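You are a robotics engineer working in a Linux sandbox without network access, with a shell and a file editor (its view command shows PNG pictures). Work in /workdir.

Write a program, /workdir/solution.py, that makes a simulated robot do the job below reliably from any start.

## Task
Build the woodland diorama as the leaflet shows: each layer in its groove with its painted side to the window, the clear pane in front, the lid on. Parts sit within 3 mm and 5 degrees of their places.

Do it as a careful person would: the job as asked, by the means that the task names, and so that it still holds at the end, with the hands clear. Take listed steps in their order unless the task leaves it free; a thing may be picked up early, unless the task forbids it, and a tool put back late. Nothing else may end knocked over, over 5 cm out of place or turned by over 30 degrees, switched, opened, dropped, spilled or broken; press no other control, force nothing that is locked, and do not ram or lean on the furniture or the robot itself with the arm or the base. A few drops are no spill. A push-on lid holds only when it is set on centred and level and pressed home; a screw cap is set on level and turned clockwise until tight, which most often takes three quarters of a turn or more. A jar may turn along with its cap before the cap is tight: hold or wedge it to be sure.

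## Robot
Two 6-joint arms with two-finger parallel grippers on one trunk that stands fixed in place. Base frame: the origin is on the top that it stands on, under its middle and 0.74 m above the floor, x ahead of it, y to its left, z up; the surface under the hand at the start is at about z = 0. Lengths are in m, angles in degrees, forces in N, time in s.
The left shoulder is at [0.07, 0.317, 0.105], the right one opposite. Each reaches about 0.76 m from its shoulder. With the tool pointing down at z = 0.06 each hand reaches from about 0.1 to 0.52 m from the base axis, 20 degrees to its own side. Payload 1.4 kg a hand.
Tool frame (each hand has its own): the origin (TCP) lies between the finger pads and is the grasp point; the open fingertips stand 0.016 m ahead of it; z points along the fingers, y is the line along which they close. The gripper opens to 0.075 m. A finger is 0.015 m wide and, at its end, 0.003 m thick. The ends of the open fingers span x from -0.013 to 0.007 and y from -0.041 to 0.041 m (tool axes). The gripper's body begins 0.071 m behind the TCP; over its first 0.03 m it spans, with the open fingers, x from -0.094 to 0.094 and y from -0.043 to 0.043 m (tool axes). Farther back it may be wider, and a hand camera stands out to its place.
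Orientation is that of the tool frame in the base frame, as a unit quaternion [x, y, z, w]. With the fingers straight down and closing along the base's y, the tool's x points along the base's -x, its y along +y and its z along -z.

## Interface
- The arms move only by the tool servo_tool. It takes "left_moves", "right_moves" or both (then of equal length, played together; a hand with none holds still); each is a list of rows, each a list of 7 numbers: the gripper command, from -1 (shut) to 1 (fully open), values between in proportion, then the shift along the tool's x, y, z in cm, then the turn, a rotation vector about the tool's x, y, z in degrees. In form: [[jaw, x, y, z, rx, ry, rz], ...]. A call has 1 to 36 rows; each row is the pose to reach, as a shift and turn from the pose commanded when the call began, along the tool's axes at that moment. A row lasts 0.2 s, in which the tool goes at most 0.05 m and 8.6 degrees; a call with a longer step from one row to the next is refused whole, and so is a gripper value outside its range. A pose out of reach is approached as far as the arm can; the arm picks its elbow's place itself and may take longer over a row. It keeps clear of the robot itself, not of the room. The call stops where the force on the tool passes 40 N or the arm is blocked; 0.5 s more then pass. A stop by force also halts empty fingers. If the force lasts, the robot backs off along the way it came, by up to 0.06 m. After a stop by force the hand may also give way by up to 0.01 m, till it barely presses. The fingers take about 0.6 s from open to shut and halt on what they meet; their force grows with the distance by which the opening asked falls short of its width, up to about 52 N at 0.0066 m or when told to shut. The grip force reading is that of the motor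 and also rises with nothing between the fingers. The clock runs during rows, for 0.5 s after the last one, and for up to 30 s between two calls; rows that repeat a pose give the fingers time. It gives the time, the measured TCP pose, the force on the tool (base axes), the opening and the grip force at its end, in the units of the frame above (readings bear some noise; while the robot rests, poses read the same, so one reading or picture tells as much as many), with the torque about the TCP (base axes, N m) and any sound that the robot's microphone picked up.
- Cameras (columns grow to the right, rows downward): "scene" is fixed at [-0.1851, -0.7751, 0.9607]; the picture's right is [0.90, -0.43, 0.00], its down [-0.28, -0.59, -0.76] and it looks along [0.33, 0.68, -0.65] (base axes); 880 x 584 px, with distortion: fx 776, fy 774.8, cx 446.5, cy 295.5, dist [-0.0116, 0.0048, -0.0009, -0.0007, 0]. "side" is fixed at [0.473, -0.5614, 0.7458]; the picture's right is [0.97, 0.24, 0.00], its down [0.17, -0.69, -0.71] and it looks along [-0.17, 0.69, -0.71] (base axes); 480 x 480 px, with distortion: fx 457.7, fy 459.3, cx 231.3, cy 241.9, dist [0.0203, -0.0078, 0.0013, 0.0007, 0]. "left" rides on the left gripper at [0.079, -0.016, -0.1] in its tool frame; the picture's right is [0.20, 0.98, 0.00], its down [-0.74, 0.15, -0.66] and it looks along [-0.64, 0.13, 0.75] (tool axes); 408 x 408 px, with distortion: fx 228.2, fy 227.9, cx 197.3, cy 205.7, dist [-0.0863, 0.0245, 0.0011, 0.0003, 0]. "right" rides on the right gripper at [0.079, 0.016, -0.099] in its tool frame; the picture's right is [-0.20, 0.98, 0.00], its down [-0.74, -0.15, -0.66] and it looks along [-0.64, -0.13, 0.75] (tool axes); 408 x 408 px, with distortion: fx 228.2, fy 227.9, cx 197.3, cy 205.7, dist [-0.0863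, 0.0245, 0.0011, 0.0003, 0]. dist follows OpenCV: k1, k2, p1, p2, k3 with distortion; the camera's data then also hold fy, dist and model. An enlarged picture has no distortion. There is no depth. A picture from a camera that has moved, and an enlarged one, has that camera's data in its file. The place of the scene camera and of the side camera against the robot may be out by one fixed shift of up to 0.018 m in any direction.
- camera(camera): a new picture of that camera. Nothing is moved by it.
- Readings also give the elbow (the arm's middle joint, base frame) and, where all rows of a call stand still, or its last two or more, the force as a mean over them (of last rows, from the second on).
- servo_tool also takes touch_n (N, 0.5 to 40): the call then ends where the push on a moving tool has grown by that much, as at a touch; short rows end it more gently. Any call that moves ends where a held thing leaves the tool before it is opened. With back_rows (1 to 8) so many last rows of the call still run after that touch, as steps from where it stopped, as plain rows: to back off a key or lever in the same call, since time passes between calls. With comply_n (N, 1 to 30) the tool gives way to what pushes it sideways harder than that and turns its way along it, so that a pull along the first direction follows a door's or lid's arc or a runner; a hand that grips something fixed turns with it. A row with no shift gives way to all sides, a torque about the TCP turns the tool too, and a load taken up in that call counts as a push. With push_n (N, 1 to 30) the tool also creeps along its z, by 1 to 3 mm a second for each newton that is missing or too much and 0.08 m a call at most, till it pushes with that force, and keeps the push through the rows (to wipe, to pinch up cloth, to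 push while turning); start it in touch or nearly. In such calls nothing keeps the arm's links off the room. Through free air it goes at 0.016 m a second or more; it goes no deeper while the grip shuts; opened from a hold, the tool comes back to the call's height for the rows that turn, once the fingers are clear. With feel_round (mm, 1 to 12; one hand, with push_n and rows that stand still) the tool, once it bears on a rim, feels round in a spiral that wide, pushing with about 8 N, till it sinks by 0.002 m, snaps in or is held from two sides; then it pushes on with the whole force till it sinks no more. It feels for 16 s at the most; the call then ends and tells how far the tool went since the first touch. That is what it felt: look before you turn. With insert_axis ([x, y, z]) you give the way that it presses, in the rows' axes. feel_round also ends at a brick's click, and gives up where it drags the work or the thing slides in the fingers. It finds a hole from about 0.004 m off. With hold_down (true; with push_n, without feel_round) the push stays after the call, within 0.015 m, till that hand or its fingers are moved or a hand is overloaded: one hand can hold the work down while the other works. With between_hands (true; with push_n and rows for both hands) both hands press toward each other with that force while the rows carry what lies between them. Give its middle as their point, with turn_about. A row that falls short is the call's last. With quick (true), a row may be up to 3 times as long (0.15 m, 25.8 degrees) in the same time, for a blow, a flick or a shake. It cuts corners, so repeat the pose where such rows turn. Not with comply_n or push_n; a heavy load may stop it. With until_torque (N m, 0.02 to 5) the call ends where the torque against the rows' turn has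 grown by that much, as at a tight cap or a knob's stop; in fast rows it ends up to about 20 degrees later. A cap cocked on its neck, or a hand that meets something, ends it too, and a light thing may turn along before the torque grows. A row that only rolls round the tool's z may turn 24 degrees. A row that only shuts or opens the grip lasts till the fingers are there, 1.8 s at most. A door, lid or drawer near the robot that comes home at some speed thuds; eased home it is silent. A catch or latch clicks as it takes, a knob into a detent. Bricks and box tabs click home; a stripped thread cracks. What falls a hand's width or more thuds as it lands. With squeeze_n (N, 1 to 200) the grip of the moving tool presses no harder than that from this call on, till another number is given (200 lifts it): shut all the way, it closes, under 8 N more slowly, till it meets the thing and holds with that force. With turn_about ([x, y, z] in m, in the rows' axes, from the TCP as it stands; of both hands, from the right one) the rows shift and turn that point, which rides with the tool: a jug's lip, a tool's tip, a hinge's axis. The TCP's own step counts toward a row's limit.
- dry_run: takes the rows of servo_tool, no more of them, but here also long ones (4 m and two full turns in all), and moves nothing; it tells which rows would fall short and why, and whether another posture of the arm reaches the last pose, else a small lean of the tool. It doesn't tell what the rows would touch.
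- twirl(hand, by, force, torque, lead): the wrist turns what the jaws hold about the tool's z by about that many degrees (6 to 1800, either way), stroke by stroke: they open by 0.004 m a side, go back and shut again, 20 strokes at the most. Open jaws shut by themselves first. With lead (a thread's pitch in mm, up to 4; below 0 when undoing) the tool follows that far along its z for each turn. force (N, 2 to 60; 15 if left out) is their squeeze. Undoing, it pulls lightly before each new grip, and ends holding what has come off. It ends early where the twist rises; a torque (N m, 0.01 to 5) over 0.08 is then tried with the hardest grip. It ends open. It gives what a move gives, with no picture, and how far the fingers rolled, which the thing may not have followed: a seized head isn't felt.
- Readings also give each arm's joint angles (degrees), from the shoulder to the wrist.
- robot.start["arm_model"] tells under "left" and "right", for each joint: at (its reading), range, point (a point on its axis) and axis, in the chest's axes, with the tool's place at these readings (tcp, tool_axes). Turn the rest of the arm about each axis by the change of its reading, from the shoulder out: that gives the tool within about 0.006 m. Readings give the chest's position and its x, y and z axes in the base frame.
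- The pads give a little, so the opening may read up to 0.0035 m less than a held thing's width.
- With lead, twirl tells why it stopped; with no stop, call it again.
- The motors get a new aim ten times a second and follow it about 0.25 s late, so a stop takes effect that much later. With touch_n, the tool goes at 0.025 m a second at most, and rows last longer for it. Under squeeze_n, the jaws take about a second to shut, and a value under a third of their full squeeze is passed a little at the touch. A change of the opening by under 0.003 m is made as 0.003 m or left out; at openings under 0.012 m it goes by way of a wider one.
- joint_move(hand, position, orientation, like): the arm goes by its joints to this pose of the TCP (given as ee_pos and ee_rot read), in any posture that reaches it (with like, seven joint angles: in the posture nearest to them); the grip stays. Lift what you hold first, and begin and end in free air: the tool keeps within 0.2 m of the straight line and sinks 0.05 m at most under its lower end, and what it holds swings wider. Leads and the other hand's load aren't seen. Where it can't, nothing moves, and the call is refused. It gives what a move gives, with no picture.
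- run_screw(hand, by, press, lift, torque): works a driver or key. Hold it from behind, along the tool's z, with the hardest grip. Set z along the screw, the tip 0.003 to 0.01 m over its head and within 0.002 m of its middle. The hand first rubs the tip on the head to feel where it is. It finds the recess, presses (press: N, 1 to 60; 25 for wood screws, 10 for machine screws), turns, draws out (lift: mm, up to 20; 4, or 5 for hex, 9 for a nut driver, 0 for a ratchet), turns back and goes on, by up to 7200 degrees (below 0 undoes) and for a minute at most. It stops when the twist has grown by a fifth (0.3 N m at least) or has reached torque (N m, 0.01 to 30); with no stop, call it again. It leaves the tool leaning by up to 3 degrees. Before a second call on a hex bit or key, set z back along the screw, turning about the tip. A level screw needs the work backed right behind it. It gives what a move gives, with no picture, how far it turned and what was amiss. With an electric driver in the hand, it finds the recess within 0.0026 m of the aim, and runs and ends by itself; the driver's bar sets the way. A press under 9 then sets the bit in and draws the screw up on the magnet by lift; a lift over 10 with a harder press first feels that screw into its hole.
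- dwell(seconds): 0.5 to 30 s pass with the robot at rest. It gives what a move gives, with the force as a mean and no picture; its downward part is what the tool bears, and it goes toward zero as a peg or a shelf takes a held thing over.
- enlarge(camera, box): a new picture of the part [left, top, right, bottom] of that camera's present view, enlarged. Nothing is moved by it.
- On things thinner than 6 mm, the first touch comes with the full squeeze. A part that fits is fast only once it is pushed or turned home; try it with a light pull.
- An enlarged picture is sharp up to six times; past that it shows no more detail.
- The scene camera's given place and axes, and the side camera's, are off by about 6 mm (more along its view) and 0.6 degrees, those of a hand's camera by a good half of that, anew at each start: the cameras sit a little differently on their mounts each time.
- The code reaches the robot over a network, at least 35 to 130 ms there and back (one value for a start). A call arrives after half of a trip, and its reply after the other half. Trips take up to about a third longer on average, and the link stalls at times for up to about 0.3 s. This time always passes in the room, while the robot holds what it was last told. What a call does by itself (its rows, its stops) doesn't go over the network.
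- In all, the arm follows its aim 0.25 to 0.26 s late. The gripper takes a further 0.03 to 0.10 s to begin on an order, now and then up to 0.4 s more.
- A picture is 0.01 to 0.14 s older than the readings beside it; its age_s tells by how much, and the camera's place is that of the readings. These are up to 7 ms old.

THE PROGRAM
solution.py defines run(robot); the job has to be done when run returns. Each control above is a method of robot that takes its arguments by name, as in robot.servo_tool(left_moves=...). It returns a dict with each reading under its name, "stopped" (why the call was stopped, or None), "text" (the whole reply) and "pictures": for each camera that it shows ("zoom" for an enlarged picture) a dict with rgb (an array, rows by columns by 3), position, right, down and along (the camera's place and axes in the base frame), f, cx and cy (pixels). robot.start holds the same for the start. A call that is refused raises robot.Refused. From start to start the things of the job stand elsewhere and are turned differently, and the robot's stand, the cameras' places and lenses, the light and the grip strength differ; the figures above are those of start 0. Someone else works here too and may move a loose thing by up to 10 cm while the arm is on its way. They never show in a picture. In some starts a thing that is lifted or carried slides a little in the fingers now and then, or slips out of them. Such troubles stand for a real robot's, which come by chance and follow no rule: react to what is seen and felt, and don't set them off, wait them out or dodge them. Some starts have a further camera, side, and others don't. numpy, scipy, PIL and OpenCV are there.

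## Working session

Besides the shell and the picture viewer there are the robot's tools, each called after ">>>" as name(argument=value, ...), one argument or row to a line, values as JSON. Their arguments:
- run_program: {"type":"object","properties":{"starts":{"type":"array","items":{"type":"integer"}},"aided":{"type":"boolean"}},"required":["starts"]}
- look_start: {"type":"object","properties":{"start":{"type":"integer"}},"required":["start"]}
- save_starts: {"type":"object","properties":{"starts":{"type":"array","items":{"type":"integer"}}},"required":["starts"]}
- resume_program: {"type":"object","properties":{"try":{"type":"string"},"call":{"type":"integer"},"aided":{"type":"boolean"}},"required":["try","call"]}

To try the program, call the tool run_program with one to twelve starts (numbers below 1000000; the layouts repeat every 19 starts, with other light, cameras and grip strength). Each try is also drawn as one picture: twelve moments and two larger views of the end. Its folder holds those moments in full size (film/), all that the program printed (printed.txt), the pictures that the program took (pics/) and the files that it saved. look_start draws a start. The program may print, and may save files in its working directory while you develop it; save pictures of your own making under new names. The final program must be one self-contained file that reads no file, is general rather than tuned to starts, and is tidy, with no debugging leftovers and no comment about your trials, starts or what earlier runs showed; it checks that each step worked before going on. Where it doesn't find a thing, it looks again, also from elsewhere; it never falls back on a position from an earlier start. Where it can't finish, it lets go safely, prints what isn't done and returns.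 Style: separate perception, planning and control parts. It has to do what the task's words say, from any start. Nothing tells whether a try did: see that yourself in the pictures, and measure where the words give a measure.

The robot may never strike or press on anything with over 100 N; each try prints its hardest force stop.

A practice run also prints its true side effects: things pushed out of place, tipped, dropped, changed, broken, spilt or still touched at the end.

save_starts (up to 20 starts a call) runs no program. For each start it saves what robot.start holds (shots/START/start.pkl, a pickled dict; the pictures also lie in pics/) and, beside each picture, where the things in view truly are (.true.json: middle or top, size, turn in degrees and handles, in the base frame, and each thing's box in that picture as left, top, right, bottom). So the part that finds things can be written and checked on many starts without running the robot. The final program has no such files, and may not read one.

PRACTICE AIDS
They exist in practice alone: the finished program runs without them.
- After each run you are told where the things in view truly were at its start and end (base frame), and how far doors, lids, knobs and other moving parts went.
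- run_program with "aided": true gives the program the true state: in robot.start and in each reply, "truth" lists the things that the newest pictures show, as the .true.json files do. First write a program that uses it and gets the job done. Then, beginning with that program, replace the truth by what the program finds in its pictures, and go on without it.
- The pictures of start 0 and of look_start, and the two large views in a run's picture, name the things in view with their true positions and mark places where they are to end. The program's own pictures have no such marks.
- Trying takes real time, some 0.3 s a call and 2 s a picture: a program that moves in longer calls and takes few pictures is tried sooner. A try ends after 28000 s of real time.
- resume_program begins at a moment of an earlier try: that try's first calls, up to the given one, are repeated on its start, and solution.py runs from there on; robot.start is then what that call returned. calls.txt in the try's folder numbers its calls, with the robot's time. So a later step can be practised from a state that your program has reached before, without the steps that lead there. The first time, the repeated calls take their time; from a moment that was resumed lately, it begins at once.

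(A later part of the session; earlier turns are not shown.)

```bash
cd /workdir && cat src/a_*.py src/b_*.py src/c_*.py
```

```text
"""Builds the woodland diorama: seven painted layers and a clear pane go into the grooves
of a case, back to front, and the lid goes on top.

Perception fits models of the kit to pictures, and one Kalman filter holds both where the
things are and how the arms and cameras differ from their readings. Planning picks a hand,
a grip and collision-free paths. Control carries them out and checks each step.
"""

import copy
from collections import namedtuple
from contextlib import contextmanager, suppress
from functools import lru_cache
from itertools import combinations, product

import cv2
import numpy as np
from scipy.optimize import linear_sum_assignment
from scipy.spatial import ConvexHull, cKDTree
from scipy.spatial.transform import Rotation


class Trouble(Exception):
    """A step did not work."""


class NoWay(Trouble):
    """A step could not be planned."""


class Hopeless(Exception):
    """Trying again would not help."""


# ======================================================================
# Geometry. Poses are 4x4 matrices, or stacks of them; lengths are in m,
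# angles in degrees.
# ======================================================================

UP = np.array([0.0, 0.0, 1.0])
RANDOM = np.random.default_rng(0)


def unit(v):
    v = np.asarray(v, float)
    return v / (np.linalg.norm(v, axis=-1, keepdims=True) + 1e-15)


def both(value):
    return -value, value


def pose(position=(0, 0, 0), rotation=np.eye(3)):
    stack = np.broadcast_shapes(np.shape(position)[:-1], np.shape(rotation)[:-2])
    matrix = np.zeros(stack + (4, 4))
    matrix[..., :3, :3], matrix[..., :3, 3], matrix[..., 3, 3] = rotation, position, 1
    return matrix


def shift(x=0.0, y=0.0, z=0.0):
    return pose(np.stack(np.broadcast_arrays(x, y, z), -1))


def turn(axis, degrees):
    c, s = np.cos(np.radians(degrees)), np.sin(np.radians(degrees))
    i, j = {"x": (1, 2), "y": (2, 0), "z": (0, 1)}[axis]
    matrix = np.zeros(np.shape(c) + (4, 4)) + np.eye(4)
    matrix[..., i, i] = matrix[..., j, j] = c
    matrix[..., i, j], matrix[..., j, i] = -s, s
    return matrix


def inverse(matrix):
    return np.linalg.inv(matrix)


def apply(matrix, points):
    points = np.asarray(points, float)
    offset = matrix[..., :3, 3] if points.ndim == 1 else matrix[..., None, :3, 3]
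    return points @ np.swapaxes(matrix[..., :3, :3], -1, -2) + offset


def twist_to_pose(twist):
    """A twist is a shift (m) followed by a rotation vector (rad)."""
    return pose(twist[:3], cv2.Rodrigues(np.array(twist[3:], float))[0])


def pose_to_twist(matrix):
    return np.concatenate([matrix[..., :3, 3], Rotation.from_matrix(matrix[..., :3, :3]).as_rotvec()], -1)


def spread(millimetres, degrees):
    """Standard deviations of a twist."""
    return np.r_[np.ones(3) * millimetres / 1000, np.radians(np.ones(3) * degrees)]


def gap(a, b):
    """Distance and angle between two poses."""
    twist = pose_to_twist(inverse(a) @ b)
    return np.linalg.norm(twist[..., :3], axis=-1), np.degrees(np.linalg.norm(twist[..., 3:], axis=-1))


def blend(a, b, share):
    return a @ twist_to_pose(share * pose_to_twist(inverse(a) @ b))


def subdivided(poses, count=4):
    """Poses along the straight lines from the first of some poses through the others."""
    return np.array([blend(a, b, (k + 1) / count) for a, b in zip(poses, poses[1:]) for k in range(count)])


def on_table(x, y, yaw, z=0.0):
    return shift(x, y, z) @ turn("z", yaw)


def ball_row(start, end, radius):
    """Overlapping balls, each as x, y, z and radius, from one point to another."""
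    count = int(np.ceil(np.linalg.norm(np.subtract(end, start)) / (1.3 * radius))) + 1
    return np.c_[np.linspace(start, end, count), np.full(count, radius)]


def move_balls(matrix, balls):
    centres = apply(matrix, balls[:, :3])
    return np.concatenate([centres, np.broadcast_to(balls[:, 3:], centres.shape[:-1] + (1,))], -1)


# ======================================================================
# The arms. Joints: swivel, shoulder, elbow, wrist pitch, yaw and roll.
# ======================================================================

HANDS = ("left", "right")
OTHER = {"left": "right", "right": "left"}
SIDE = {"left": 1, "right": -1}
ARM_FOOT = {hand: np.array([0.06, SIDE[hand] * 0.3, 0.105]) for hand in HANDS}
SHOULDER_OUT, UPPER_ARM, FOREARM, FOREARM_RISE, WRIST_LINK = 0.02, 0.264, 0.245, 0.06, 0.074
WRIST_IN_TOOL = np.array([-0.044, 0.0, -0.1663])
LINKS = (shift(x=SHOULDER_OUT), shift(z=UPPER_ARM), shift(x=FOREARM, z=FOREARM_RISE), shift(x=WRIST_LINK),
         turn("y", 90) @ pose(-WRIST_IN_TOOL))
JOINT_LOW = np.array([-148.0, -88, 2, -88, -88, -118])
JOINT_HIGH = np.array([148.0, 118, 175, 88, 88, 118])
FULL_OPENING, FINGERTIP, PINCH = 0.075, 0.016, 0.008


def arm_frames(hand, joints):
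    """Poses of the shoulder, the elbow, the wrist's two bends and the tool."""
    q = np.moveaxis(np.asarray(joints, float), -1, 0)
    shoulder = pose(ARM_FOOT[hand]) @ turn("z", q[0]) @ LINKS[0] @ turn("y", q[1])
    elbow = shoulder @ LINKS[1] @ turn("y", q[2] - 90)
    pitch = elbow @ LINKS[2] @ turn("y", q[3])
    yaw = pitch @ LINKS[3] @ turn("z", q[4])
    return shoulder, elbow, pitch, yaw, yaw @ turn("x", q[5]) @ LINKS[4]


def tool_pose(hand, joints):
    return arm_frames(hand, joints)[-1]


def solve_joints(hand, tool):
    """Joint angles for a tool pose, whatever their limits; beyond its length the arm is stretched."""
    x, y, z = np.moveaxis(apply(tool, WRIST_IN_TOOL) - ARM_FOOT[hand], -1, 0)
    swivel = np.degrees(np.arctan2(y, x))
    local = turn("z", -swivel) @ tool
    pitch = np.arctan2(-local[..., 2, 2], local[..., 0, 2])
    yaw = np.degrees(np.arcsin(local[..., 1, 2].clip(-1, 1)))
    rest = turn("z", -yaw) @ turn("y", -np.degrees(pitch)) @ local
    roll = np.degrees(np.arctan2(rest[..., 2, 1], rest[..., 1, 1]))
    out, height = np.hypot(x, y) - SHOULDER_OUT - WRIST_LINK * np.cos(pitch), z + WRIST_LINK * np.sin(pitch)
    span, fore = np.hypot(out, height), np.hypot(FOREARM, FOREARM_RISE)
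    at_shoulder = np.arccos(np.clip((UPPER_ARM ** 2 + span ** 2 - fore ** 2) / (2 * UPPER_ARM * span), -1, 1))
    at_elbow = np.arccos(np.clip((UPPER_ARM ** 2 + fore ** 2 - span ** 2) / (2 * UPPER_ARM * fore), -1, 1))
    shoulder = np.degrees(np.arctan2(out, height) - at_shoulder)
    elbow = 180 + np.degrees(np.arctan2(FOREARM_RISE, FOREARM) - at_elbow)
    return np.stack([swivel, shoulder, elbow, np.degrees(pitch) - shoulder - elbow + 90, yaw, roll], -1)


def joint_margin(joints):
    """Degrees left to the nearest joint limit or singular posture."""
    shoulder, fore, wrist = np.moveaxis(np.radians(np.cumsum(joints[..., 1:4], -1)), -1, 0)
    wrist_out = (SHOULDER_OUT + UPPER_ARM * np.sin(shoulder) + FOREARM * np.sin(fore)
                 - FOREARM_RISE * np.cos(fore) + WRIST_LINK * np.sin(wrist))
    singular = np.min([joints[..., 2] - 28, 80 - np.abs(joints[..., 4]), (wrist_out - 0.06) * 300], 0)
    return np.minimum(np.minimum(joints - JOINT_LOW, JOINT_HIGH - joints).min(-1), singular)


def gravity_torques(hand, joints):
    """Roughly what the arm's weight puts on each joint, in N m."""
    frames = arm_frames(hand, joints)
    centres = (0, 0, 0.13), (0.12, 0, 0.055), (0.06, 0, 0.05), (0.04, 0, 0), (-0.04, 0, -0.09)
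    weights = 12.0, 9.0, 4.5, 4.0, 7.0
    moments = [weight * apply(frame, centre) for weight, frame, centre in zip(weights, frames, centres)]
    torques = np.zeros(np.shape(joints))
    for joint, (link, axis) in enumerate([(0, 1), (1, 1), (2, 1), (3, 2), (3, 0)], 1):
        lever = sum(moments[joint - 1:]) - sum(weights[joint - 1:]) * frames[link][..., :3, 3]
        torques[..., joint] = lever[..., 0] * frames[link][..., 1, axis] - lever[..., 1] * frames[link][..., 0, axis]
    return torques


def finger_balls(opening):
    """The fingers are wedges: z, their extent in x, and their thickness."""
    sections = [(0.0145, -0.006, 0.004, 0.003), (0.01, -0.011, 0.005, 0.004), (0.004, -0.016, 0.005, 0.005),
                (-0.004, -0.023, 0.006, 0.007), (-0.012, -0.03, 0.006, 0.009), (-0.021, -0.039, 0.007, 0.013),
                (-0.032, -0.052, 0.009, 0.019), (-0.046, -0.074, 0.012, 0.026), (-0.064, -0.096, 0.014, 0.032)]
    return np.concatenate([
        ball_row((low + size / 2, y, z), (high - size / 2, y, z), size / 2)
        for z, low, high, size in sections for y in both((opening + size) / 2)])


@lru_cache(maxsize=64)
def gripper_balls(hand, opening):
    camera = (0.088, -SIDE[hand] * 0.018, -0.11)
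    return np.concatenate(
        [finger_balls(opening), ball_row((-0.044, 0, -0.11), (-0.044, 0, -0.17), 0.039),
         ball_row((-0.082, -0.02, -0.1), (-0.082, 0.02, -0.1), 0.02),
         ball_row((-0.01, 0, -0.11), camera, 0.016), ball_row(camera, camera, 0.027)]
        + [ball_row((-0.085, y, -0.082), (0.001, y, -0.082), 0.018) for y in (-0.034, 0, 0.034)])


FOOT_BALLS = ball_row((0, 0, -0.07), (0, 0, 0), 0.062)
LINK_BALLS = (np.r_[ball_row((0, 0, 0), (0, 0, 0.21), 0.045), [(0, 0, UPPER_ARM, 0.06)]],
              np.r_[[(0.05, 0, 0.05, 0.058)], ball_row((0.1, 0, FOREARM_RISE), (FOREARM, 0, FOREARM_RISE), 0.044)],
              np.array([(0.03, 0, 0.03, 0.045), (WRIST_LINK, 0, 0.065, 0.045)]))
POLE_BALLS = np.concatenate([ball_row((0, 0, 0.02), (0, 0, 0.08), 0.06), ball_row((-0.01, 0, 0.1), (-0.16, 0, 0.53), 0.035),
                             ball_row((-0.16, 0, 0.58), (-0.1, 0, 0.66), 0.08)])


def arm_balls(hand, joints, carried):
    """Balls round the foot and upper arm, round the forearm and wrist, and what the tool carries."""
    frames = arm_frames(hand, joints)
    upper, fore, wrist = (move_balls(frame, balls) for frame, balls in zip(frames, LINK_BALLS))
    foot = move_balls(pose(ARM_FOOT[hand]) + 0 * frames[0], FOOT_BALLS)
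    return np.concatenate([foot, upper], -2), np.concatenate([fore, wrist], -2), move_balls(frames[-1], carried)


# ======================================================================
# The kit. A thing's x runs along the layers, y from the window to the
# back, z up from its underside.
# ======================================================================

# Materials. BACKGROUND may have any colour, and stands for tinted glass too. SCENERY is
# fine fretwork: it may hide things, and has no known edges.
(BACKGROUND, SCENERY, GLASS, DARK_WOOD, PALE_WOOD, PLYWOOD, FLOOR, BOARD, PAPER,
 BLUE, PURPLE, TEAL, GREEN, YELLOW, RED, BLACK, COPPER, ANY_PAINT) = range(18)

# The leaflet's order, from the back groove to the front one. The pane has a copper band on top.
LAYERS = {"blue layer": BLUE, "purple layer": PURPLE, "teal layer": TEAL, "green layer": GREEN,
          "yellow layer": YELLOW, "red layer": RED, "black layer": BLACK, "clear pane": COPPER}

GROOVE_PITCH, GROOVE_HALF, RIB_FACE, WALL_INSIDE, WALL_OUTSIDE = 0.02, 0.0026, 0.0598, 0.0659, 0.0738
END_INSIDE, END_OUTSIDE, CASE_FLOOR, GROOVE_BOTTOM, CASE_RIM, POST_TOP = 0.08, 0.0858, 0.02, 0.0215, 0.103, 0.123
LAYER_HALF, LAYER_HEIGHT, LAYER_FACE, BAND_BOTTOM = 0.065, 0.1, 0.002, 0.088
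BOARD_TOP, HOLDER_TOP = 0.008, 0.028
SLOTS = {"rack": (np.arange(6) - 2.5) * 0.045, "board": np.array([-0.122, -0.08])}
LID_SKIRT, LID_HEIGHT, KNOB_MIDDLE, KNOB_RADIUS = 0.024, 0.029, 0.045, 0.013
LID_ON_BOARD = shift(y=0.042, z=BOARD_TOP)

# Where each part belongs in the case, in the order of the work.
SEATS = {name: shift(y=(3.5 - k) * GROOVE_PITCH, z=GROOVE_BOTTOM) for k, name in enumerate(LAYERS)}
SEATS["lid"] = shift(z=GROOVE_BOTTOM + LAYER_HEIGHT - LID_SKIRT)
EITHER_WAY_ROUND = ("clear pane", "lid")

# The lower rim of each layer's window, as x and z in mm, and the boxes (x, x, z, z) that fretwork fills.
SKYLINES = {PURPLE: [(-54, 45.5), (-37, 60), (-22, 48), (-7, 56), (14, 43), (31, 50), (54, 41.5)],
            TEAL: [(-54, 30), (-36, 30), (0, 38), (28, 39.5), (54, 34.5)],
            GREEN: [(-54, 21), (-5, 24), (54, 19)], YELLOW: [(-54, 20), (-10, 17), (54, 17)],
            RED: [(-54, 14.5), (54, 14.5)], BLACK: [(-54, 12.5), (54, 12.5)], ANY_PAINT: [(-54, 12), (54, 12)]}
FRETWORK = {GREEN: [(-50, -9, 20, 61), (28, 53, 19, 57)], YELLOW: [(-12, 54, 15, 33)], RED: [(-47, -2, 14, 36)],
            BLACK: [(-54, -38, 12, 74), (-38, 44, 64, 74), (44, 54, 12, 74)], ANY_PAINT: [(-54, 54, 12, 74)]}
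MOON, MOON_RADIUS = np.array([0.0235, 0.0615]), 0.007

# back is the material of the face toward +y, if that differs.
Solid = namedtuple("Solid", "corners material back", defaults=[None])


def corners(xs, ys, zs):
    return np.array(list(product(xs, ys, zs)), float)


def prism(outline, axis, ends):
    return np.array([np.insert(np.array(point, float), axis, end) for point in outline for end in ends])


def circle(radius):
    angles = np.radians(np.arange(0, 360, 30))
    return radius * np.c_[np.cos(angles), np.sin(angles)]


def block(xs, ys, zs):
    """An obstacle: the pose of its middle and its half sizes."""
    points = corners(xs, ys, zs)
    return pose(points.mean(0)), np.ptp(points, axis=0) / 2


class Model:
    """How a thing looks (convex solids, with marks along their edges) and the blocks that it fills."""

    def __init__(self, solids, blocks, spacing=0.008, lowest_mark=-1.0):
        self.solids, self.blocks = solids, blocks
        everything = np.concatenate([solid.corners for solid in solids])
        self.bounds = corners(*zip(everything.min(0), everything.max(0)))
        self.feet = apply(blocks[0][0], corners(*map(both, blocks[0][1])))[::2]
        self.middle, self.radius = self.bounds.mean(0), np.linalg.norm(np.ptp(everything, axis=0)) / 2
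        self.planes = [np.unique(ConvexHull(solid.corners).equations.round(8) + 0.0, axis=0) for solid in solids]
        self.materials = [np.where(planes[:, 1] > 0.99, solid.back or solid.material, solid.material)
                          for solid, planes in zip(solids, self.planes)]
        marks = []
        for solid, planes in zip(solids, self.planes):
            touching = (np.abs(solid.corners @ planes[:, :3].T + planes[:, 3]) < 1e-6).astype(int)
            for a, b in solid.corners[np.argwhere(np.triu(touching @ touching.T, 1) >= 2)]:
                count = int(np.linalg.norm(b - a) / spacing + 0.8) * (solid.material > SCENERY)
                marks += [np.r_[a + (b - a) * (k + 0.5) / count, unit(b - a)] for k in range(count)]
        marks = np.array([mark for mark in marks if mark[2] > lowest_mark])
        marks = marks[np.unique((marks[:, :3] / 0.0005).round(), axis=0, return_index=True)[1]]
        self.points, self.tangents = marks[:, :3], marks[:, 3:]

    def first_hit(self, eye, rays):
        """The multiple of each ray at which it meets the thing (infinite if it misses), and the material."""
        depth, material = np.full(len(rays), np.inf), np.full(len(rays), BACKGROUND)
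        near = np.nonzero(np.linalg.norm(np.cross(unit(rays), self.middle - eye), axis=1) < self.radius)[0]
        rays = rays[near].T
        for planes, kinds in zip(self.planes, self.materials) if len(near) else ():
            slope = planes[:, :3] @ rays + 1e-12
            cut = -(planes[:, :3] @ eye + planes[:, 3])[:, None] / slope
            entries = np.where(slope < 0, cut, 0)
            entry = entries.max(0)
            hit = (entry < np.where(slope > 0, cut, np.inf).min(0)) & (entry < depth[near])
            depth[near[hit]], material[near[hit]] = entry[hit], kinds[entries[:, hit].argmax(0)]
        return depth, material


def case_model():
    low, front, back = 0.01, (-END_INSIDE, -END_OUTSIDE), (END_INSIDE, END_OUTSIDE)
    solids = [Solid(corners(both(0.08), both(0.092), (0, 0.0192)), DARK_WOOD),
              Solid(corners(both(RIB_FACE), both(END_INSIDE), (low, CASE_FLOOR)), FLOOR),
              Solid(corners(both(WALL_INSIDE), back, (low, CASE_RIM)), DARK_WOOD),
              Solid(corners(both(WALL_INSIDE), front, (low, 0.03)), DARK_WOOD),
              Solid(corners(both(WALL_INSIDE), front, (0.095, CASE_RIM)), DARK_WOOD),
              Solid(corners(both(RIB_FACE), (-0.084, -0.082), (0.029, 0.096)), BACKGROUND)]
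    blocks = [block(both(0.08), both(0.092), (0, CASE_FLOOR)),
              block(both(WALL_OUTSIDE), front, (0, CASE_RIM)), block(both(WALL_OUTSIDE), back, (0, CASE_RIM))]
    for side in both(1):
        wall, rib = (side * WALL_INSIDE, side * WALL_OUTSIDE), (side * RIB_FACE, side * WALL_INSIDE)
        skin, shoulder = side * (RIB_FACE + 0.0001), CASE_RIM - 0.0047
        solids += [Solid(corners(wall, both(END_OUTSIDE), (low, CASE_RIM)), DARK_WOOD),
                   Solid(corners((side * 0.0558, wall[0]), front, (low, CASE_RIM)), DARK_WOOD)]
        blocks.append(block((rib[0], wall[1]), both(END_OUTSIDE), (0, CASE_RIM)))
        for middle in np.arange(-4, 5) * GROOVE_PITCH:
            wide, narrow = (np.clip(middle + np.array(both(half)), -END_INSIDE, END_INSIDE)
                            for half in (GROOVE_PITCH / 2 - GROOVE_HALF, 0.0051))
            # A rib is pale, but its flanks lie in the groove's shadow.
            solids += [Solid(corners((rib[0], skin), wide, (CASE_FLOOR, shoulder)), PALE_WOOD),
                       Solid(corners((skin, rib[1]), wide, (CASE_FLOOR, shoulder)), DARK_WOOD),
                       Solid(np.r_[corners(rib, wide, [shoulder]), corners(rib, narrow, [CASE_RIM])], PALE_WOOD)]
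        for end in both(1):
            post = (end * 0.0778, end * END_OUTSIDE)
            tip = corners((side * 0.0662, side * 0.071), (end * 0.078, end * 0.0828), [POST_TOP])
            solids.append(Solid(np.r_[corners(wall, post, (CASE_RIM, 0.1155)), tip], DARK_WOOD))
            blocks.append(block(wall, post, (0, POST_TOP)))
    return Model(solids, blocks, lowest_mark=0.002)


def layer_model(paint):
    faces, inner, bar = both(LAYER_FACE), 0.054, 0.074
    blocks = [block(both(LAYER_HALF), faces, (0, LAYER_HEIGHT))]
    if paint == COPPER:
        return Model([Solid(corners(both(LAYER_HALF), faces, (BAND_BOTTOM, LAYER_HEIGHT)), paint)], blocks, 0.002)
    foot = 0.008 if paint in SKYLINES else LAYER_HEIGHT
    outlines = [[(side * x, z) for side in both(1) for x, z in ((0.062, 0), (LAYER_HALF, 0.003), (LAYER_HALF, foot))]]
    if paint in SKYLINES:
        skyline = np.array(SKYLINES[paint]) / 1000
        outlines += [product(both(LAYER_HALF), (bar, LAYER_HEIGHT))]
        outlines += [product((side * inner, side * LAYER_HALF), (foot, bar)) for side in both(1)]
        outlines += [(a, b, (a[0], foot), (b[0], foot)) for a, b in zip(skyline, skyline[1:])]
        extras = [Solid(corners(box[:2], faces, box[2:]), SCENERY) for box in np.array(FRETWORK.get(paint, [])) / 1000]
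    else:
        extras = [Solid(prism(MOON + circle(MOON_RADIUS), 1, (-LAYER_FACE - 0.0001, 0)), PAPER)]
    return Model([Solid(prism(outline, 1, faces), paint, PLYWOOD) for outline in outlines] + extras, blocks, 0.004)


def stand_model(slots):
    holders = [Solid(corners(both(0.035), (y + side * GROOVE_HALF, y + side * 0.0086), (BOARD_TOP, HOLDER_TOP)),
                     PALE_WOOD) for y in slots for side in both(1)]
    blocks = [block(both(0.035), (y - 0.0086, y + 0.0086), (0, HOLDER_TOP)) for y in slots]
    return Model([Solid(corners(both(0.1), both(0.14), (0, BOARD_TOP)), BOARD)] + holders,
                 [block(both(0.1), both(0.14), (0, BOARD_TOP))] + blocks, lowest_mark=0.006)


def lid_model():
    top = LID_SKIRT, LID_HEIGHT
    solids = [Solid(corners(both(0.061), both(0.009), top), DARK_WOOD),
              Solid(corners(both(0.061), both(0.077), (0.0255, 0.0265)), BACKGROUND),
              Solid(prism(circle(KNOB_RADIUS), 2, (LID_HEIGHT, 0.055)), SCENERY)]
    for side in both(1):
        solids += [Solid(corners((side * 0.0605, side * 0.079), both(0.091), top), DARK_WOOD),
                   Solid(corners(both(0.079), (side * 0.076, side * 0.091), top), DARK_WOOD),
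                   Solid(corners((side * 0.075, side * 0.079), both(0.091), (0, LID_SKIRT)), DARK_WOOD),
                   Solid(corners(both(0.079), (side * 0.087, side * 0.091), (0, LID_SKIRT)), DARK_WOOD)]
    blocks = [block(both(0.079), both(0.091), (0, LID_HEIGHT)), block(both(0.012), both(0.012), (0, 0.055))]
    return Model(solids, blocks, 0.005)


def leaflet_model():
    """A sloping sheet on an easel; the wall stands right behind it."""
    sheet = shift(y=-0.0965) @ turn("x", -27)
    middle, half = block(both(0.215), (0, 0.2), (0, 0.3))
    blocks = [(sheet @ middle, half), block(both(0.215), (0.03, 0.1), (0, 0.265))]
    return Model([Solid(apply(sheet, corners(both(0.21), (0, 0.001), (0, 0.297))), PAPER)], blocks)


MODELS = {"case": case_model(), "lid": lid_model(), "leaflet": leaflet_model(),
          **{name: stand_model(slots) for name, slots in SLOTS.items()},
          **{name: layer_model(paint) for name, paint in LAYERS.items()}}

# The faint edges of the pane's glass are only looked for when it has fallen.
FALLEN_MODELS = {**MODELS, "clear pane": Model(
    MODELS["clear pane"].solids + [Solid(corners(both(LAYER_HALF), both(LAYER_FACE), (0, BAND_BOTTOM)), GLASS)],
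    MODELS["clear pane"].blocks, 0.004)}

# Stand-ins for the layers in the slots, until their paints are known.
UNKNOWN_LAYERS = {(stand, slot): shift(y=y, z=BOARD_TOP) for stand in SLOTS for slot, y in enumerate(SLOTS[stand])}
MODELS.update(dict.fromkeys(UNKNOWN_LAYERS, layer_model(ANY_PAINT)))
```

```bash
cd /workdir && cat src/d_*.py src/e_edges.py
```

```text
# ======================================================================
# Perception: pictures and colours
# ======================================================================

class View:
    """A picture and its camera as reported. The camera's axes are right, down and along."""

    def __init__(self, camera, picture, cast=1.0):
        self.camera, self.rgb, self.cast = camera, np.asarray(picture["rgb"]), cast
        axes = np.c_[picture["right"], picture["down"], picture["along"]]
        self.pose = pose(picture["position"], Rotation.from_matrix(axes).as_matrix())
        self.focal = np.array([picture["f"], picture.get("fy", picture["f"])], float)
        self.centre = np.array([picture["cx"], picture["cy"]], float)
        self.dist = np.asarray(picture.get("dist", np.zeros(5)), float)
        self.size = np.array(self.rgb.shape[1::-1])
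        self.smooth = cv2.GaussianBlur((self.rgb / cast).astype(np.float32), (0, 0), 0.6)

    def pixels(self, points):
        """Where points, given in the camera's frame, show in the picture."""
        flat = points[..., :2] / np.maximum(points[..., 2:], 1e-3)
        if self.dist.any():
            k1, k2, p1, p2 = self.dist[:4]
            x, y = flat[..., 0], flat[..., 1]
            r2 = np.minimum(x * x + y * y, 3.0)
            flat = flat * (1 + k1 * r2 + k2 * r2 * r2)[..., None] + np.stack(
                [2 * p1 * x * y + p2 * (r2 + 2 * x * x), p1 * (r2 + 2 * y * y) + 2 * p2 * x * y], -1)
        return flat * self.focal + self.centre

    def rays(self, every):
        """Rays of unit depth through a grid of pixels, by rows."""
        grid = np.dstack(np.meshgrid(*(np.arange(0, size, every, float) for size in self.size)))
        flat = cv2.undistortPoints(((grid - self.centre) / self.focal).reshape(-1, 1, 2), np.eye(3), self.dist)
        return np.dstack([flat.reshape(grid.shape), np.ones(grid.shape[:2])])

    def holds(self, pixels, border=2):
        return ((pixels >= border) & (pixels <= self.size - 1 - border)).all(-1)


def sample(image, pixels):
    """The image's values at pixel positions of any array shape."""
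    flat = pixels.reshape(-1, 2).clip(-1e4, 1e4).astype(np.float32)
    padded = np.concatenate([flat, np.zeros((1024 - len(flat) % 1024, 2), np.float32)])
    values = cv2.remap(image, padded.reshape(-1, 1024, 2), None, cv2.INTER_LINEAR, borderMode=cv2.BORDER_REPLICATE)
    return values.reshape((-1,) + image.shape[2:])[:len(flat)].reshape(pixels.shape[:-1] + image.shape[2:])


# Each material's colour in shade, in full light, and with a sheen on it.
COLOURS = {DARK_WOOD: ((38, 26, 17), (120, 82, 54), (140, 108, 85)),
           PALE_WOOD: ((80, 66, 45), (200, 165, 108), (235, 210, 170)),
           PLYWOOD: ((62, 50, 34), (150, 120, 78), (225, 200, 150)),
           FLOOR: ((125, 122, 114), (240, 236, 224), (245, 245, 243)),
           BOARD: ((68, 73, 72), (150, 163, 162), (170, 177, 175)),
           PAPER: ((145, 141, 132), (230, 223, 206), (240, 238, 230)),
           BLUE: ((22, 35, 64), (55, 90, 175), (100, 120, 175)),
           PURPLE: ((62, 43, 72), (140, 100, 175), (165, 135, 190)),
           TEAL: ((16, 66, 58), (40, 150, 135), (100, 165, 155)),
           GREEN: ((22, 56, 18), (55, 135, 48), (100, 155, 92)),
           YELLOW: ((88, 70, 14), (220, 178, 32), (225, 195, 90)),
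           RED: ((78, 20, 15), (190, 42, 32), (195, 92, 80)),
           BLACK: ((12, 12, 11), (36, 35, 33), (70, 68, 66)),
           COPPER: ((90, 58, 32), (195, 125, 65), (215, 160, 112), (175, 158, 148))}


def tone(rgb):
    """Redness, blueness and lightness."""
    logs = np.log(np.asarray(rgb, np.float32) + 10)
    return np.stack([logs[..., 0] - logs[..., 1], logs[..., 2] - logs[..., 1], logs.max(-1)], -1)


def likeness(tones, material, most_lights=3):
    """How well tones suit a material, from 0 to 1."""
    if material == ANY_PAINT:
        return np.max([likeness(tones, paint) for paint in LAYERS.values() if paint not in (BLACK, COPPER)], 0)
    shaded, *lights = tone(COLOURS[material])
    hue_slack = 0.055 + 0.1 * np.linalg.norm(shaded[:2])
    slack = np.array([hue_slack, hue_slack * 1.2, 0.3], np.float32)
    offset, miss = (tones - shaded) / slack, np.inf
    for span in (lights[:most_lights] - shaded) / slack:
        share = np.clip(offset @ span / (span @ span), 0, 1)
        miss = np.minimum(miss, np.square(offset - share[..., None] * span).sum(-1))
    return 1 / (1 + (miss / 2.5) ** 2)


# ======================================================================
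# Perception: fitting a model to a picture
# ======================================================================

Fit = namedtuple("Fit", "pose information score count")


def first_hit(bodies, eye, rays):
    """How far along each ray the first of some placed models lies, and its material."""
    depth, material = np.full(len(rays), np.inf), np.full(len(rays), BACKGROUND)
    for model, placed in bodies:
        far, kind = model.first_hit(apply(inverse(placed), eye), rays @ placed[:3, :3])
        depth, material = np.minimum(depth, far), np.where(far < depth, kind, material)
    return depth, material


def behind_balls(points, balls):
    """Which points are hidden from an eye at the origin."""
    balls = balls[np.linalg.norm(balls[:, :3], axis=1) > balls[:, 3] + 0.02]
    along = unit(points) @ balls[:, :3].T
    return ((np.square(balls[:, :3]).sum(1) - along ** 2 < balls[:, 3] ** 2) & (along > 0)
            & (along < np.linalg.norm(points, axis=1)[:, None] + 0.003)).any(1)


class Sight:
    """What a camera should show of a group of things.

    Members and covers are placed models in the group's frame; the robot's balls are in the camera's.
    """

    def __init__(self, view, members, covers, balls):
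        self.view, self.members, self.covers, self.balls = view, members, covers, balls
        self.points = np.concatenate([apply(placed, model.points) for model, placed in members])
        self.tangents = np.concatenate([model.tangents @ placed[:3, :3].T for model, placed in members])

    def in_the_open(self, local):
        """Which points in the camera's frame lie within the picture and not behind the robot."""
        return self.view.holds(self.view.pixels(local), 4) & (local[:, 2] > 0.02) & ~behind_balls(local, self.balls)

    def materials(self, eye, rays):
        """What lies at the ends of rays or beyond them. Whatever is in the way counts as scenery."""
        depth, material = first_hit(self.members, eye, rays)
        covered = first_hit(self.covers, eye, rays)[0]
        return np.minimum(depth, covered), np.where(covered < depth, SCENERY, material)

    def borders(self, in_camera, every=1):
        """The marks that show as a border between two materials, and those materials."""
        index = np.arange(0, len(self.points), every)
        index = index[self.in_the_open(apply(in_camera, self.points[index]))]
        eye = inverse(in_camera)[:3, 3]
        rays = self.points[index] - eye
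        length = np.linalg.norm(rays, axis=1)
        seen = (self.materials(eye, rays)[0] - 1) * length > -0.0003
        index, rays, length = index[seen], rays[seen], length[seen]
        aside = unit(np.cross(rays, self.tangents[index])) * (length[:, None] * 1.5 / self.view.focal[0]).clip(0, 0.002)
        depth, material = (values.reshape(2, -1) for values in self.materials(eye, np.r_[rays - aside, rays + aside]))
        material[(material == SCENERY) & ((depth - 1) * length > 0.01)] = BACKGROUND
        border = (material[0] != material[1]) & (material != SCENERY).all(0)
        return index[border], material[:, border]

    def surface(self, in_camera, count=300):
        """The expected material and the picture's tone at points spread over the members."""
        eye = inverse(in_camera)[:3, 3]
        aims = np.concatenate([apply(placed, RANDOM.uniform(model.bounds[0], model.bounds[-1], (count, 3)))
                               for model, placed in self.members])
        aims = aims[self.in_the_open(apply(in_camera, aims))]
        material = self.materials(eye, aims - eye)[1]
        solid = material > SCENERY
        return material[solid], tone(sample(self.view.smooth, self.view.pixels(apply(in_camera, aims[solid]))))

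    def robot_mask(self):
        view = self.view
        mask = np.zeros(view.rgb.shape[:2], np.uint8)
        for ball, pixel in zip(self.balls, view.pixels(self.balls[:, :3])):
            if ball[2] > 1.5 * ball[3]:
                cv2.circle(mask, pixel.astype(int).tolist(), int(view.focal[0] * ball[3] / ball[2]) + 2, 1, -1)
        return mask > 0

    def colour_match(self, in_camera):
        """How well the picture's colours suit the members, point by point."""
        return each_likeness(*self.surface(in_camera))


def each_likeness(materials, tones):
    result = np.ones(tones.shape[:-1])
    for material in set(materials) - {BACKGROUND}:
        result[materials == material] = likeness(tones[materials == material], material)
    return result


class Edges:
    """For each visible mark, the likeliest edges of the picture to either side of it."""

    def __init__(self, sight, in_camera, cov, choices=6):
        view = sight.view
        index, materials = sight.borders(in_camera)
        self.count = len(index)
        if self.count < 8:
            return
        points = sight.points[index]
        self.pixels = view.pixels(apply(in_camera, points))
        self.along = unit(view.pixels(apply(in_camera, points + 1e-4 * sight.tangents[index])) - self.pixels)
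        normal = np.c_[-self.along[:, 1], self.along[:, 0]]
        nudged = view.pixels(apply(in_camera @ np.array([twist_to_pose(step) for step in np.eye(6) * 1e-6]), points))
        self.slopes = ((nudged - self.pixels) * normal).sum(2).T / 1e-6
        self.noise = np.hypot(0.7, 0.0003 * view.focal[0] / np.median(apply(in_camera, points)[:, 2]))
        doubt = np.percentile(np.sqrt((self.slopes @ cov * self.slopes).sum(1)), 80)
        self.reach = int(np.clip(2.7 * doubt + 3 * self.noise, 4, 110))

        steps = np.arange(-self.reach - 2, self.reach + 3)
        line = self.pixels[:, None] + steps[:, None] * normal[:, None]
        colours = np.mean([sample(view.smooth, line + k * self.along[:, None]) for k in (-2, -1, 0, 1, 2)], 0)
        steep = np.sqrt(np.square(np.gradient(colours, axis=1)).mean(2))
        left, middle, right = steep[:, 1:-3], steep[:, 2:-2], steep[:, 3:-1]
        before, after = colours[:, :-4], colours[:, 4:]
        contrast = np.square(after - before).mean(2) / ((after + before).mean(2) / 2 + 25) ** 2
        worth = contrast / (contrast + 0.1 ** 2) * (middle > left) * (middle >= right) * view.holds(line[:, 2:-2])
        first, second = (0.05 + each_likeness(side, tone(colours)) for side in materials)
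        proper, reverse = first[:, :-4] * second[:, 4:], first[:, 4:] * second[:, :-4]
        worth *= proper / (proper + 0.5 * reverse + 0.1)
        fine = steps[2:-2] + 0.5 * (right - left) / np.maximum(2 * middle - left - right, 1e-6)
        best = np.argsort(-worth, axis=1)[:, :choices]
        self.worth = np.take_along_axis(worth, best, 1)
        self.offsets = np.where(self.worth > 0, np.take_along_axis(fine, best, 1), 0)

    def settle(self, twists, centre, stiffness):
        """Let trial twists slide onto the edges, against a pull toward the centre; gives the best of them."""
        products = (self.slopes[:, :, None] * self.slopes[:, None]).reshape(-1, 36)
        share = min(0.5, 40 / self.count)
        for blur in np.geomspace(max(self.reach / 5, 1.5 * self.noise), 1.1 * self.noise, 10):
            miss = self.offsets - (twists @ self.slopes.T)[..., None]
            odds = self.worth * np.exp(-0.5 * np.square(miss / blur, dtype=np.float32))
            sure = odds.sum(2) / (odds.sum(2) + 0.15)
            weight = share / blur ** 2
            information = weight * (sure @ products).reshape(-1, 6, 6)
            pull = weight * (sure * (odds * miss).sum(2) / (odds.sum(2) + 1e-9)) @ self.slopes
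            pull += (centre - twists) @ stiffness
            twists = twists + np.linalg.solve(information + stiffness, pull[..., None])[..., 0]
        strain = ((twists - centre) @ stiffness * (twists - centre)).sum(1)
        best = np.argmax(6 * share * sure.sum(1) - strain / 2)
        self.sure = sure[best]
        return twists[best], information[best], sure[best].mean()


def fit_edges(sight, expected, cov):
    """The pose in the camera's frame at which the members' edges meet the picture's."""
    found, open_share = expected, 1.0
    for _ in range(5):
        edges = Edges(sight, found, cov * open_share ** 2)
        if edges.count < 8:
            return Fit(expected, np.zeros((6, 6)), 0.0, 0)
        trials = RANDOM.normal(size=(min(4 * edges.reach, 120), 6)) @ np.linalg.cholesky(cov).T * 1.2 * open_share
        trials[0] = 0
        twist, information, score = edges.settle(trials, pose_to_twist(inverse(found) @ expected), np.linalg.inv(cov))
        found = found @ twist_to_pose(twist)
        moved = np.abs(edges.slopes @ twist).max()
        if moved < 1.5 * edges.noise:
            break
        open_share *= min(0.5, max(moved, 6) / edges.reach)
    return Fit(found, information, score, edges.count)


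# ======================================================================
# Perception: searching the whole table for a thing
# ======================================================================

CELL, LEVEL, YAW_STEP = 0.006, 0.0125, 10
GRID_X, GRID_Y = np.arange(-0.26, 1.06, CELL), np.arange(-1.02, 1.02, CELL)


def template(members, heading, elevation):
    """Points that show from some direction, with their materials and weights.

    Points just beside the thing count against it if they have its main material too.
    """
    bounds = np.concatenate([apply(placed, model.bounds) for model, placed in members])
    middle, radius = (bounds.min(0) + bounds.max(0)) / 2, np.linalg.norm(np.ptp(bounds, axis=0)) / 2 + 0.01
    axes, steps = (turn("z", heading) @ turn("y", -elevation))[:3, :3], np.linspace(-radius, radius, 26)
    eye = middle + 0.7 * axes[:, 0]
    rays = middle + corners([0], steps, steps) @ axes.T - eye
    depth, material = first_hit(members, eye, rays)
    inside = np.isfinite(depth)
    beside = (cv2.dilate(inside.reshape(26, 26).astype(np.uint8), np.ones((3, 3))).ravel() > 0) & ~inside
    counts = np.bincount(material, minlength=ANY_PAINT + 1)
    weight = np.where(~np.isin(material, (BACKGROUND, SCENERY, PALE_WOOD, PLYWOOD)), 1 / np.sqrt(counts[material] + 20), 0)
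    main = np.bincount(material, weight).argmax()
    weight = weight / max(weight.sum(), 3) - 0.5 * beside / max(beside.sum(), 1)
    points = eye + rays * np.where(inside, depth, np.minimum(1, eye[2] / np.abs(rays[:, 2])))[:, None]
    return points[weight != 0], np.where(beside, main, material)[weight != 0], weight[weight != 0]


def material_map(view, material):
    """Where a picture may show a material. Paper is told from a pale wall by the print on it."""
    if material != PAPER:
        return likeness(tone(view.smooth), material)
    blank = cv2.morphologyEx(view.smooth, cv2.MORPH_CLOSE, np.ones((31, 31)))
    paper = likeness(tone(blank), PAPER)
    inked = paper * (view.smooth.sum(2) < 0.7 * blank.sum(2))
    return paper * (cv2.GaussianBlur(inked, (0, 0), 9) / 0.15).clip(0, 1)


def likely_places(sight, camera, yaws, count=4):
    """The poses on the table at which the picture's colours suit the members best."""
    view, robot, unknown = sight.view, sight.robot_mask(), 0.3
    kinds = sorted({kind for model, _ in sight.members for kind in np.concatenate(model.materials) if kind > SCENERY})
    maps = np.dstack([np.where(robot, 0, material_map(view, kind) - unknown) for kind in kinds])
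    maps = cv2.GaussianBlur(maps.astype(np.float32), (0, 0), 1).reshape(maps.shape)
    top = max(apply(placed, model.bounds)[:, 2].max() for model, placed in sight.members)
    volume = []
    for height in np.arange(0, top + 0.06, LEVEL):
        local = apply(inverse(camera), np.stack(np.broadcast_arrays(GRID_X[:, None], GRID_Y, height), -1))
        pixels = view.pixels(local.astype(np.float32))
        inside = view.holds(pixels) & (local[..., 2] > 0.05)
        volume.append(sample(maps, pixels).reshape(*inside.shape, -1) * inside[..., None])
    volume = np.array(volume)
    strides = np.array(volume.strides) // volume.itemsize

    cells = np.array(list(product(np.nonzero(np.abs(GRID_X - 0.4) < 0.32)[0][::2],
                                  np.nonzero(np.abs(GRID_Y) < 0.68)[0][::2])))
    spots = np.c_[GRID_X[cells[:, 0]], GRID_Y[cells[:, 1]]]
    toward = unit(camera[:3, 3] - np.c_[spots, np.full(len(spots), top / 2)])
    angles = np.degrees(np.c_[np.arctan2(toward[:, 1], toward[:, 0]), np.arcsin(toward[:, 2])])
    angles = ((angles / (YAW_STEP, 20)).round() * (YAW_STEP, 20)).astype(int).clip((-180, 20), (180, 80))
    scores = np.zeros((len(cells), len(yaws)))
    seen_from = lru_cache(maxsize=None)(lambda heading, elevation: template(sight.members, heading, elevation))
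    for heading, elevation in np.unique(angles, axis=0):
        group = (angles == (heading, elevation)).all(1)
        for column, yaw in enumerate(yaws):
            points, materials, weights = seen_from((heading - yaw) % 360, elevation)
            offsets = (apply(turn("z", yaw), points) / (CELL, CELL, LEVEL)).round().astype(int) @ strides[[1, 2, 0]]
            index = (cells[group] @ strides[1:3])[:, None] + offsets + np.searchsorted(kinds, materials)
            scores[group, column] = volume.take(index, mode="clip") @ weights
    places = []
    while len(places) < count and scores.max() > 0.08:
        row, column = np.unravel_index(scores.argmax(), scores.shape)
        places.append(on_table(*spots[row], yaws[column]))
        near = np.linalg.norm(spots - spots[row], axis=1) < 0.07
        scores[np.ix_(near, np.cos(np.radians(yaws - yaws[column])) > 0.85)] = -1
    return places
```

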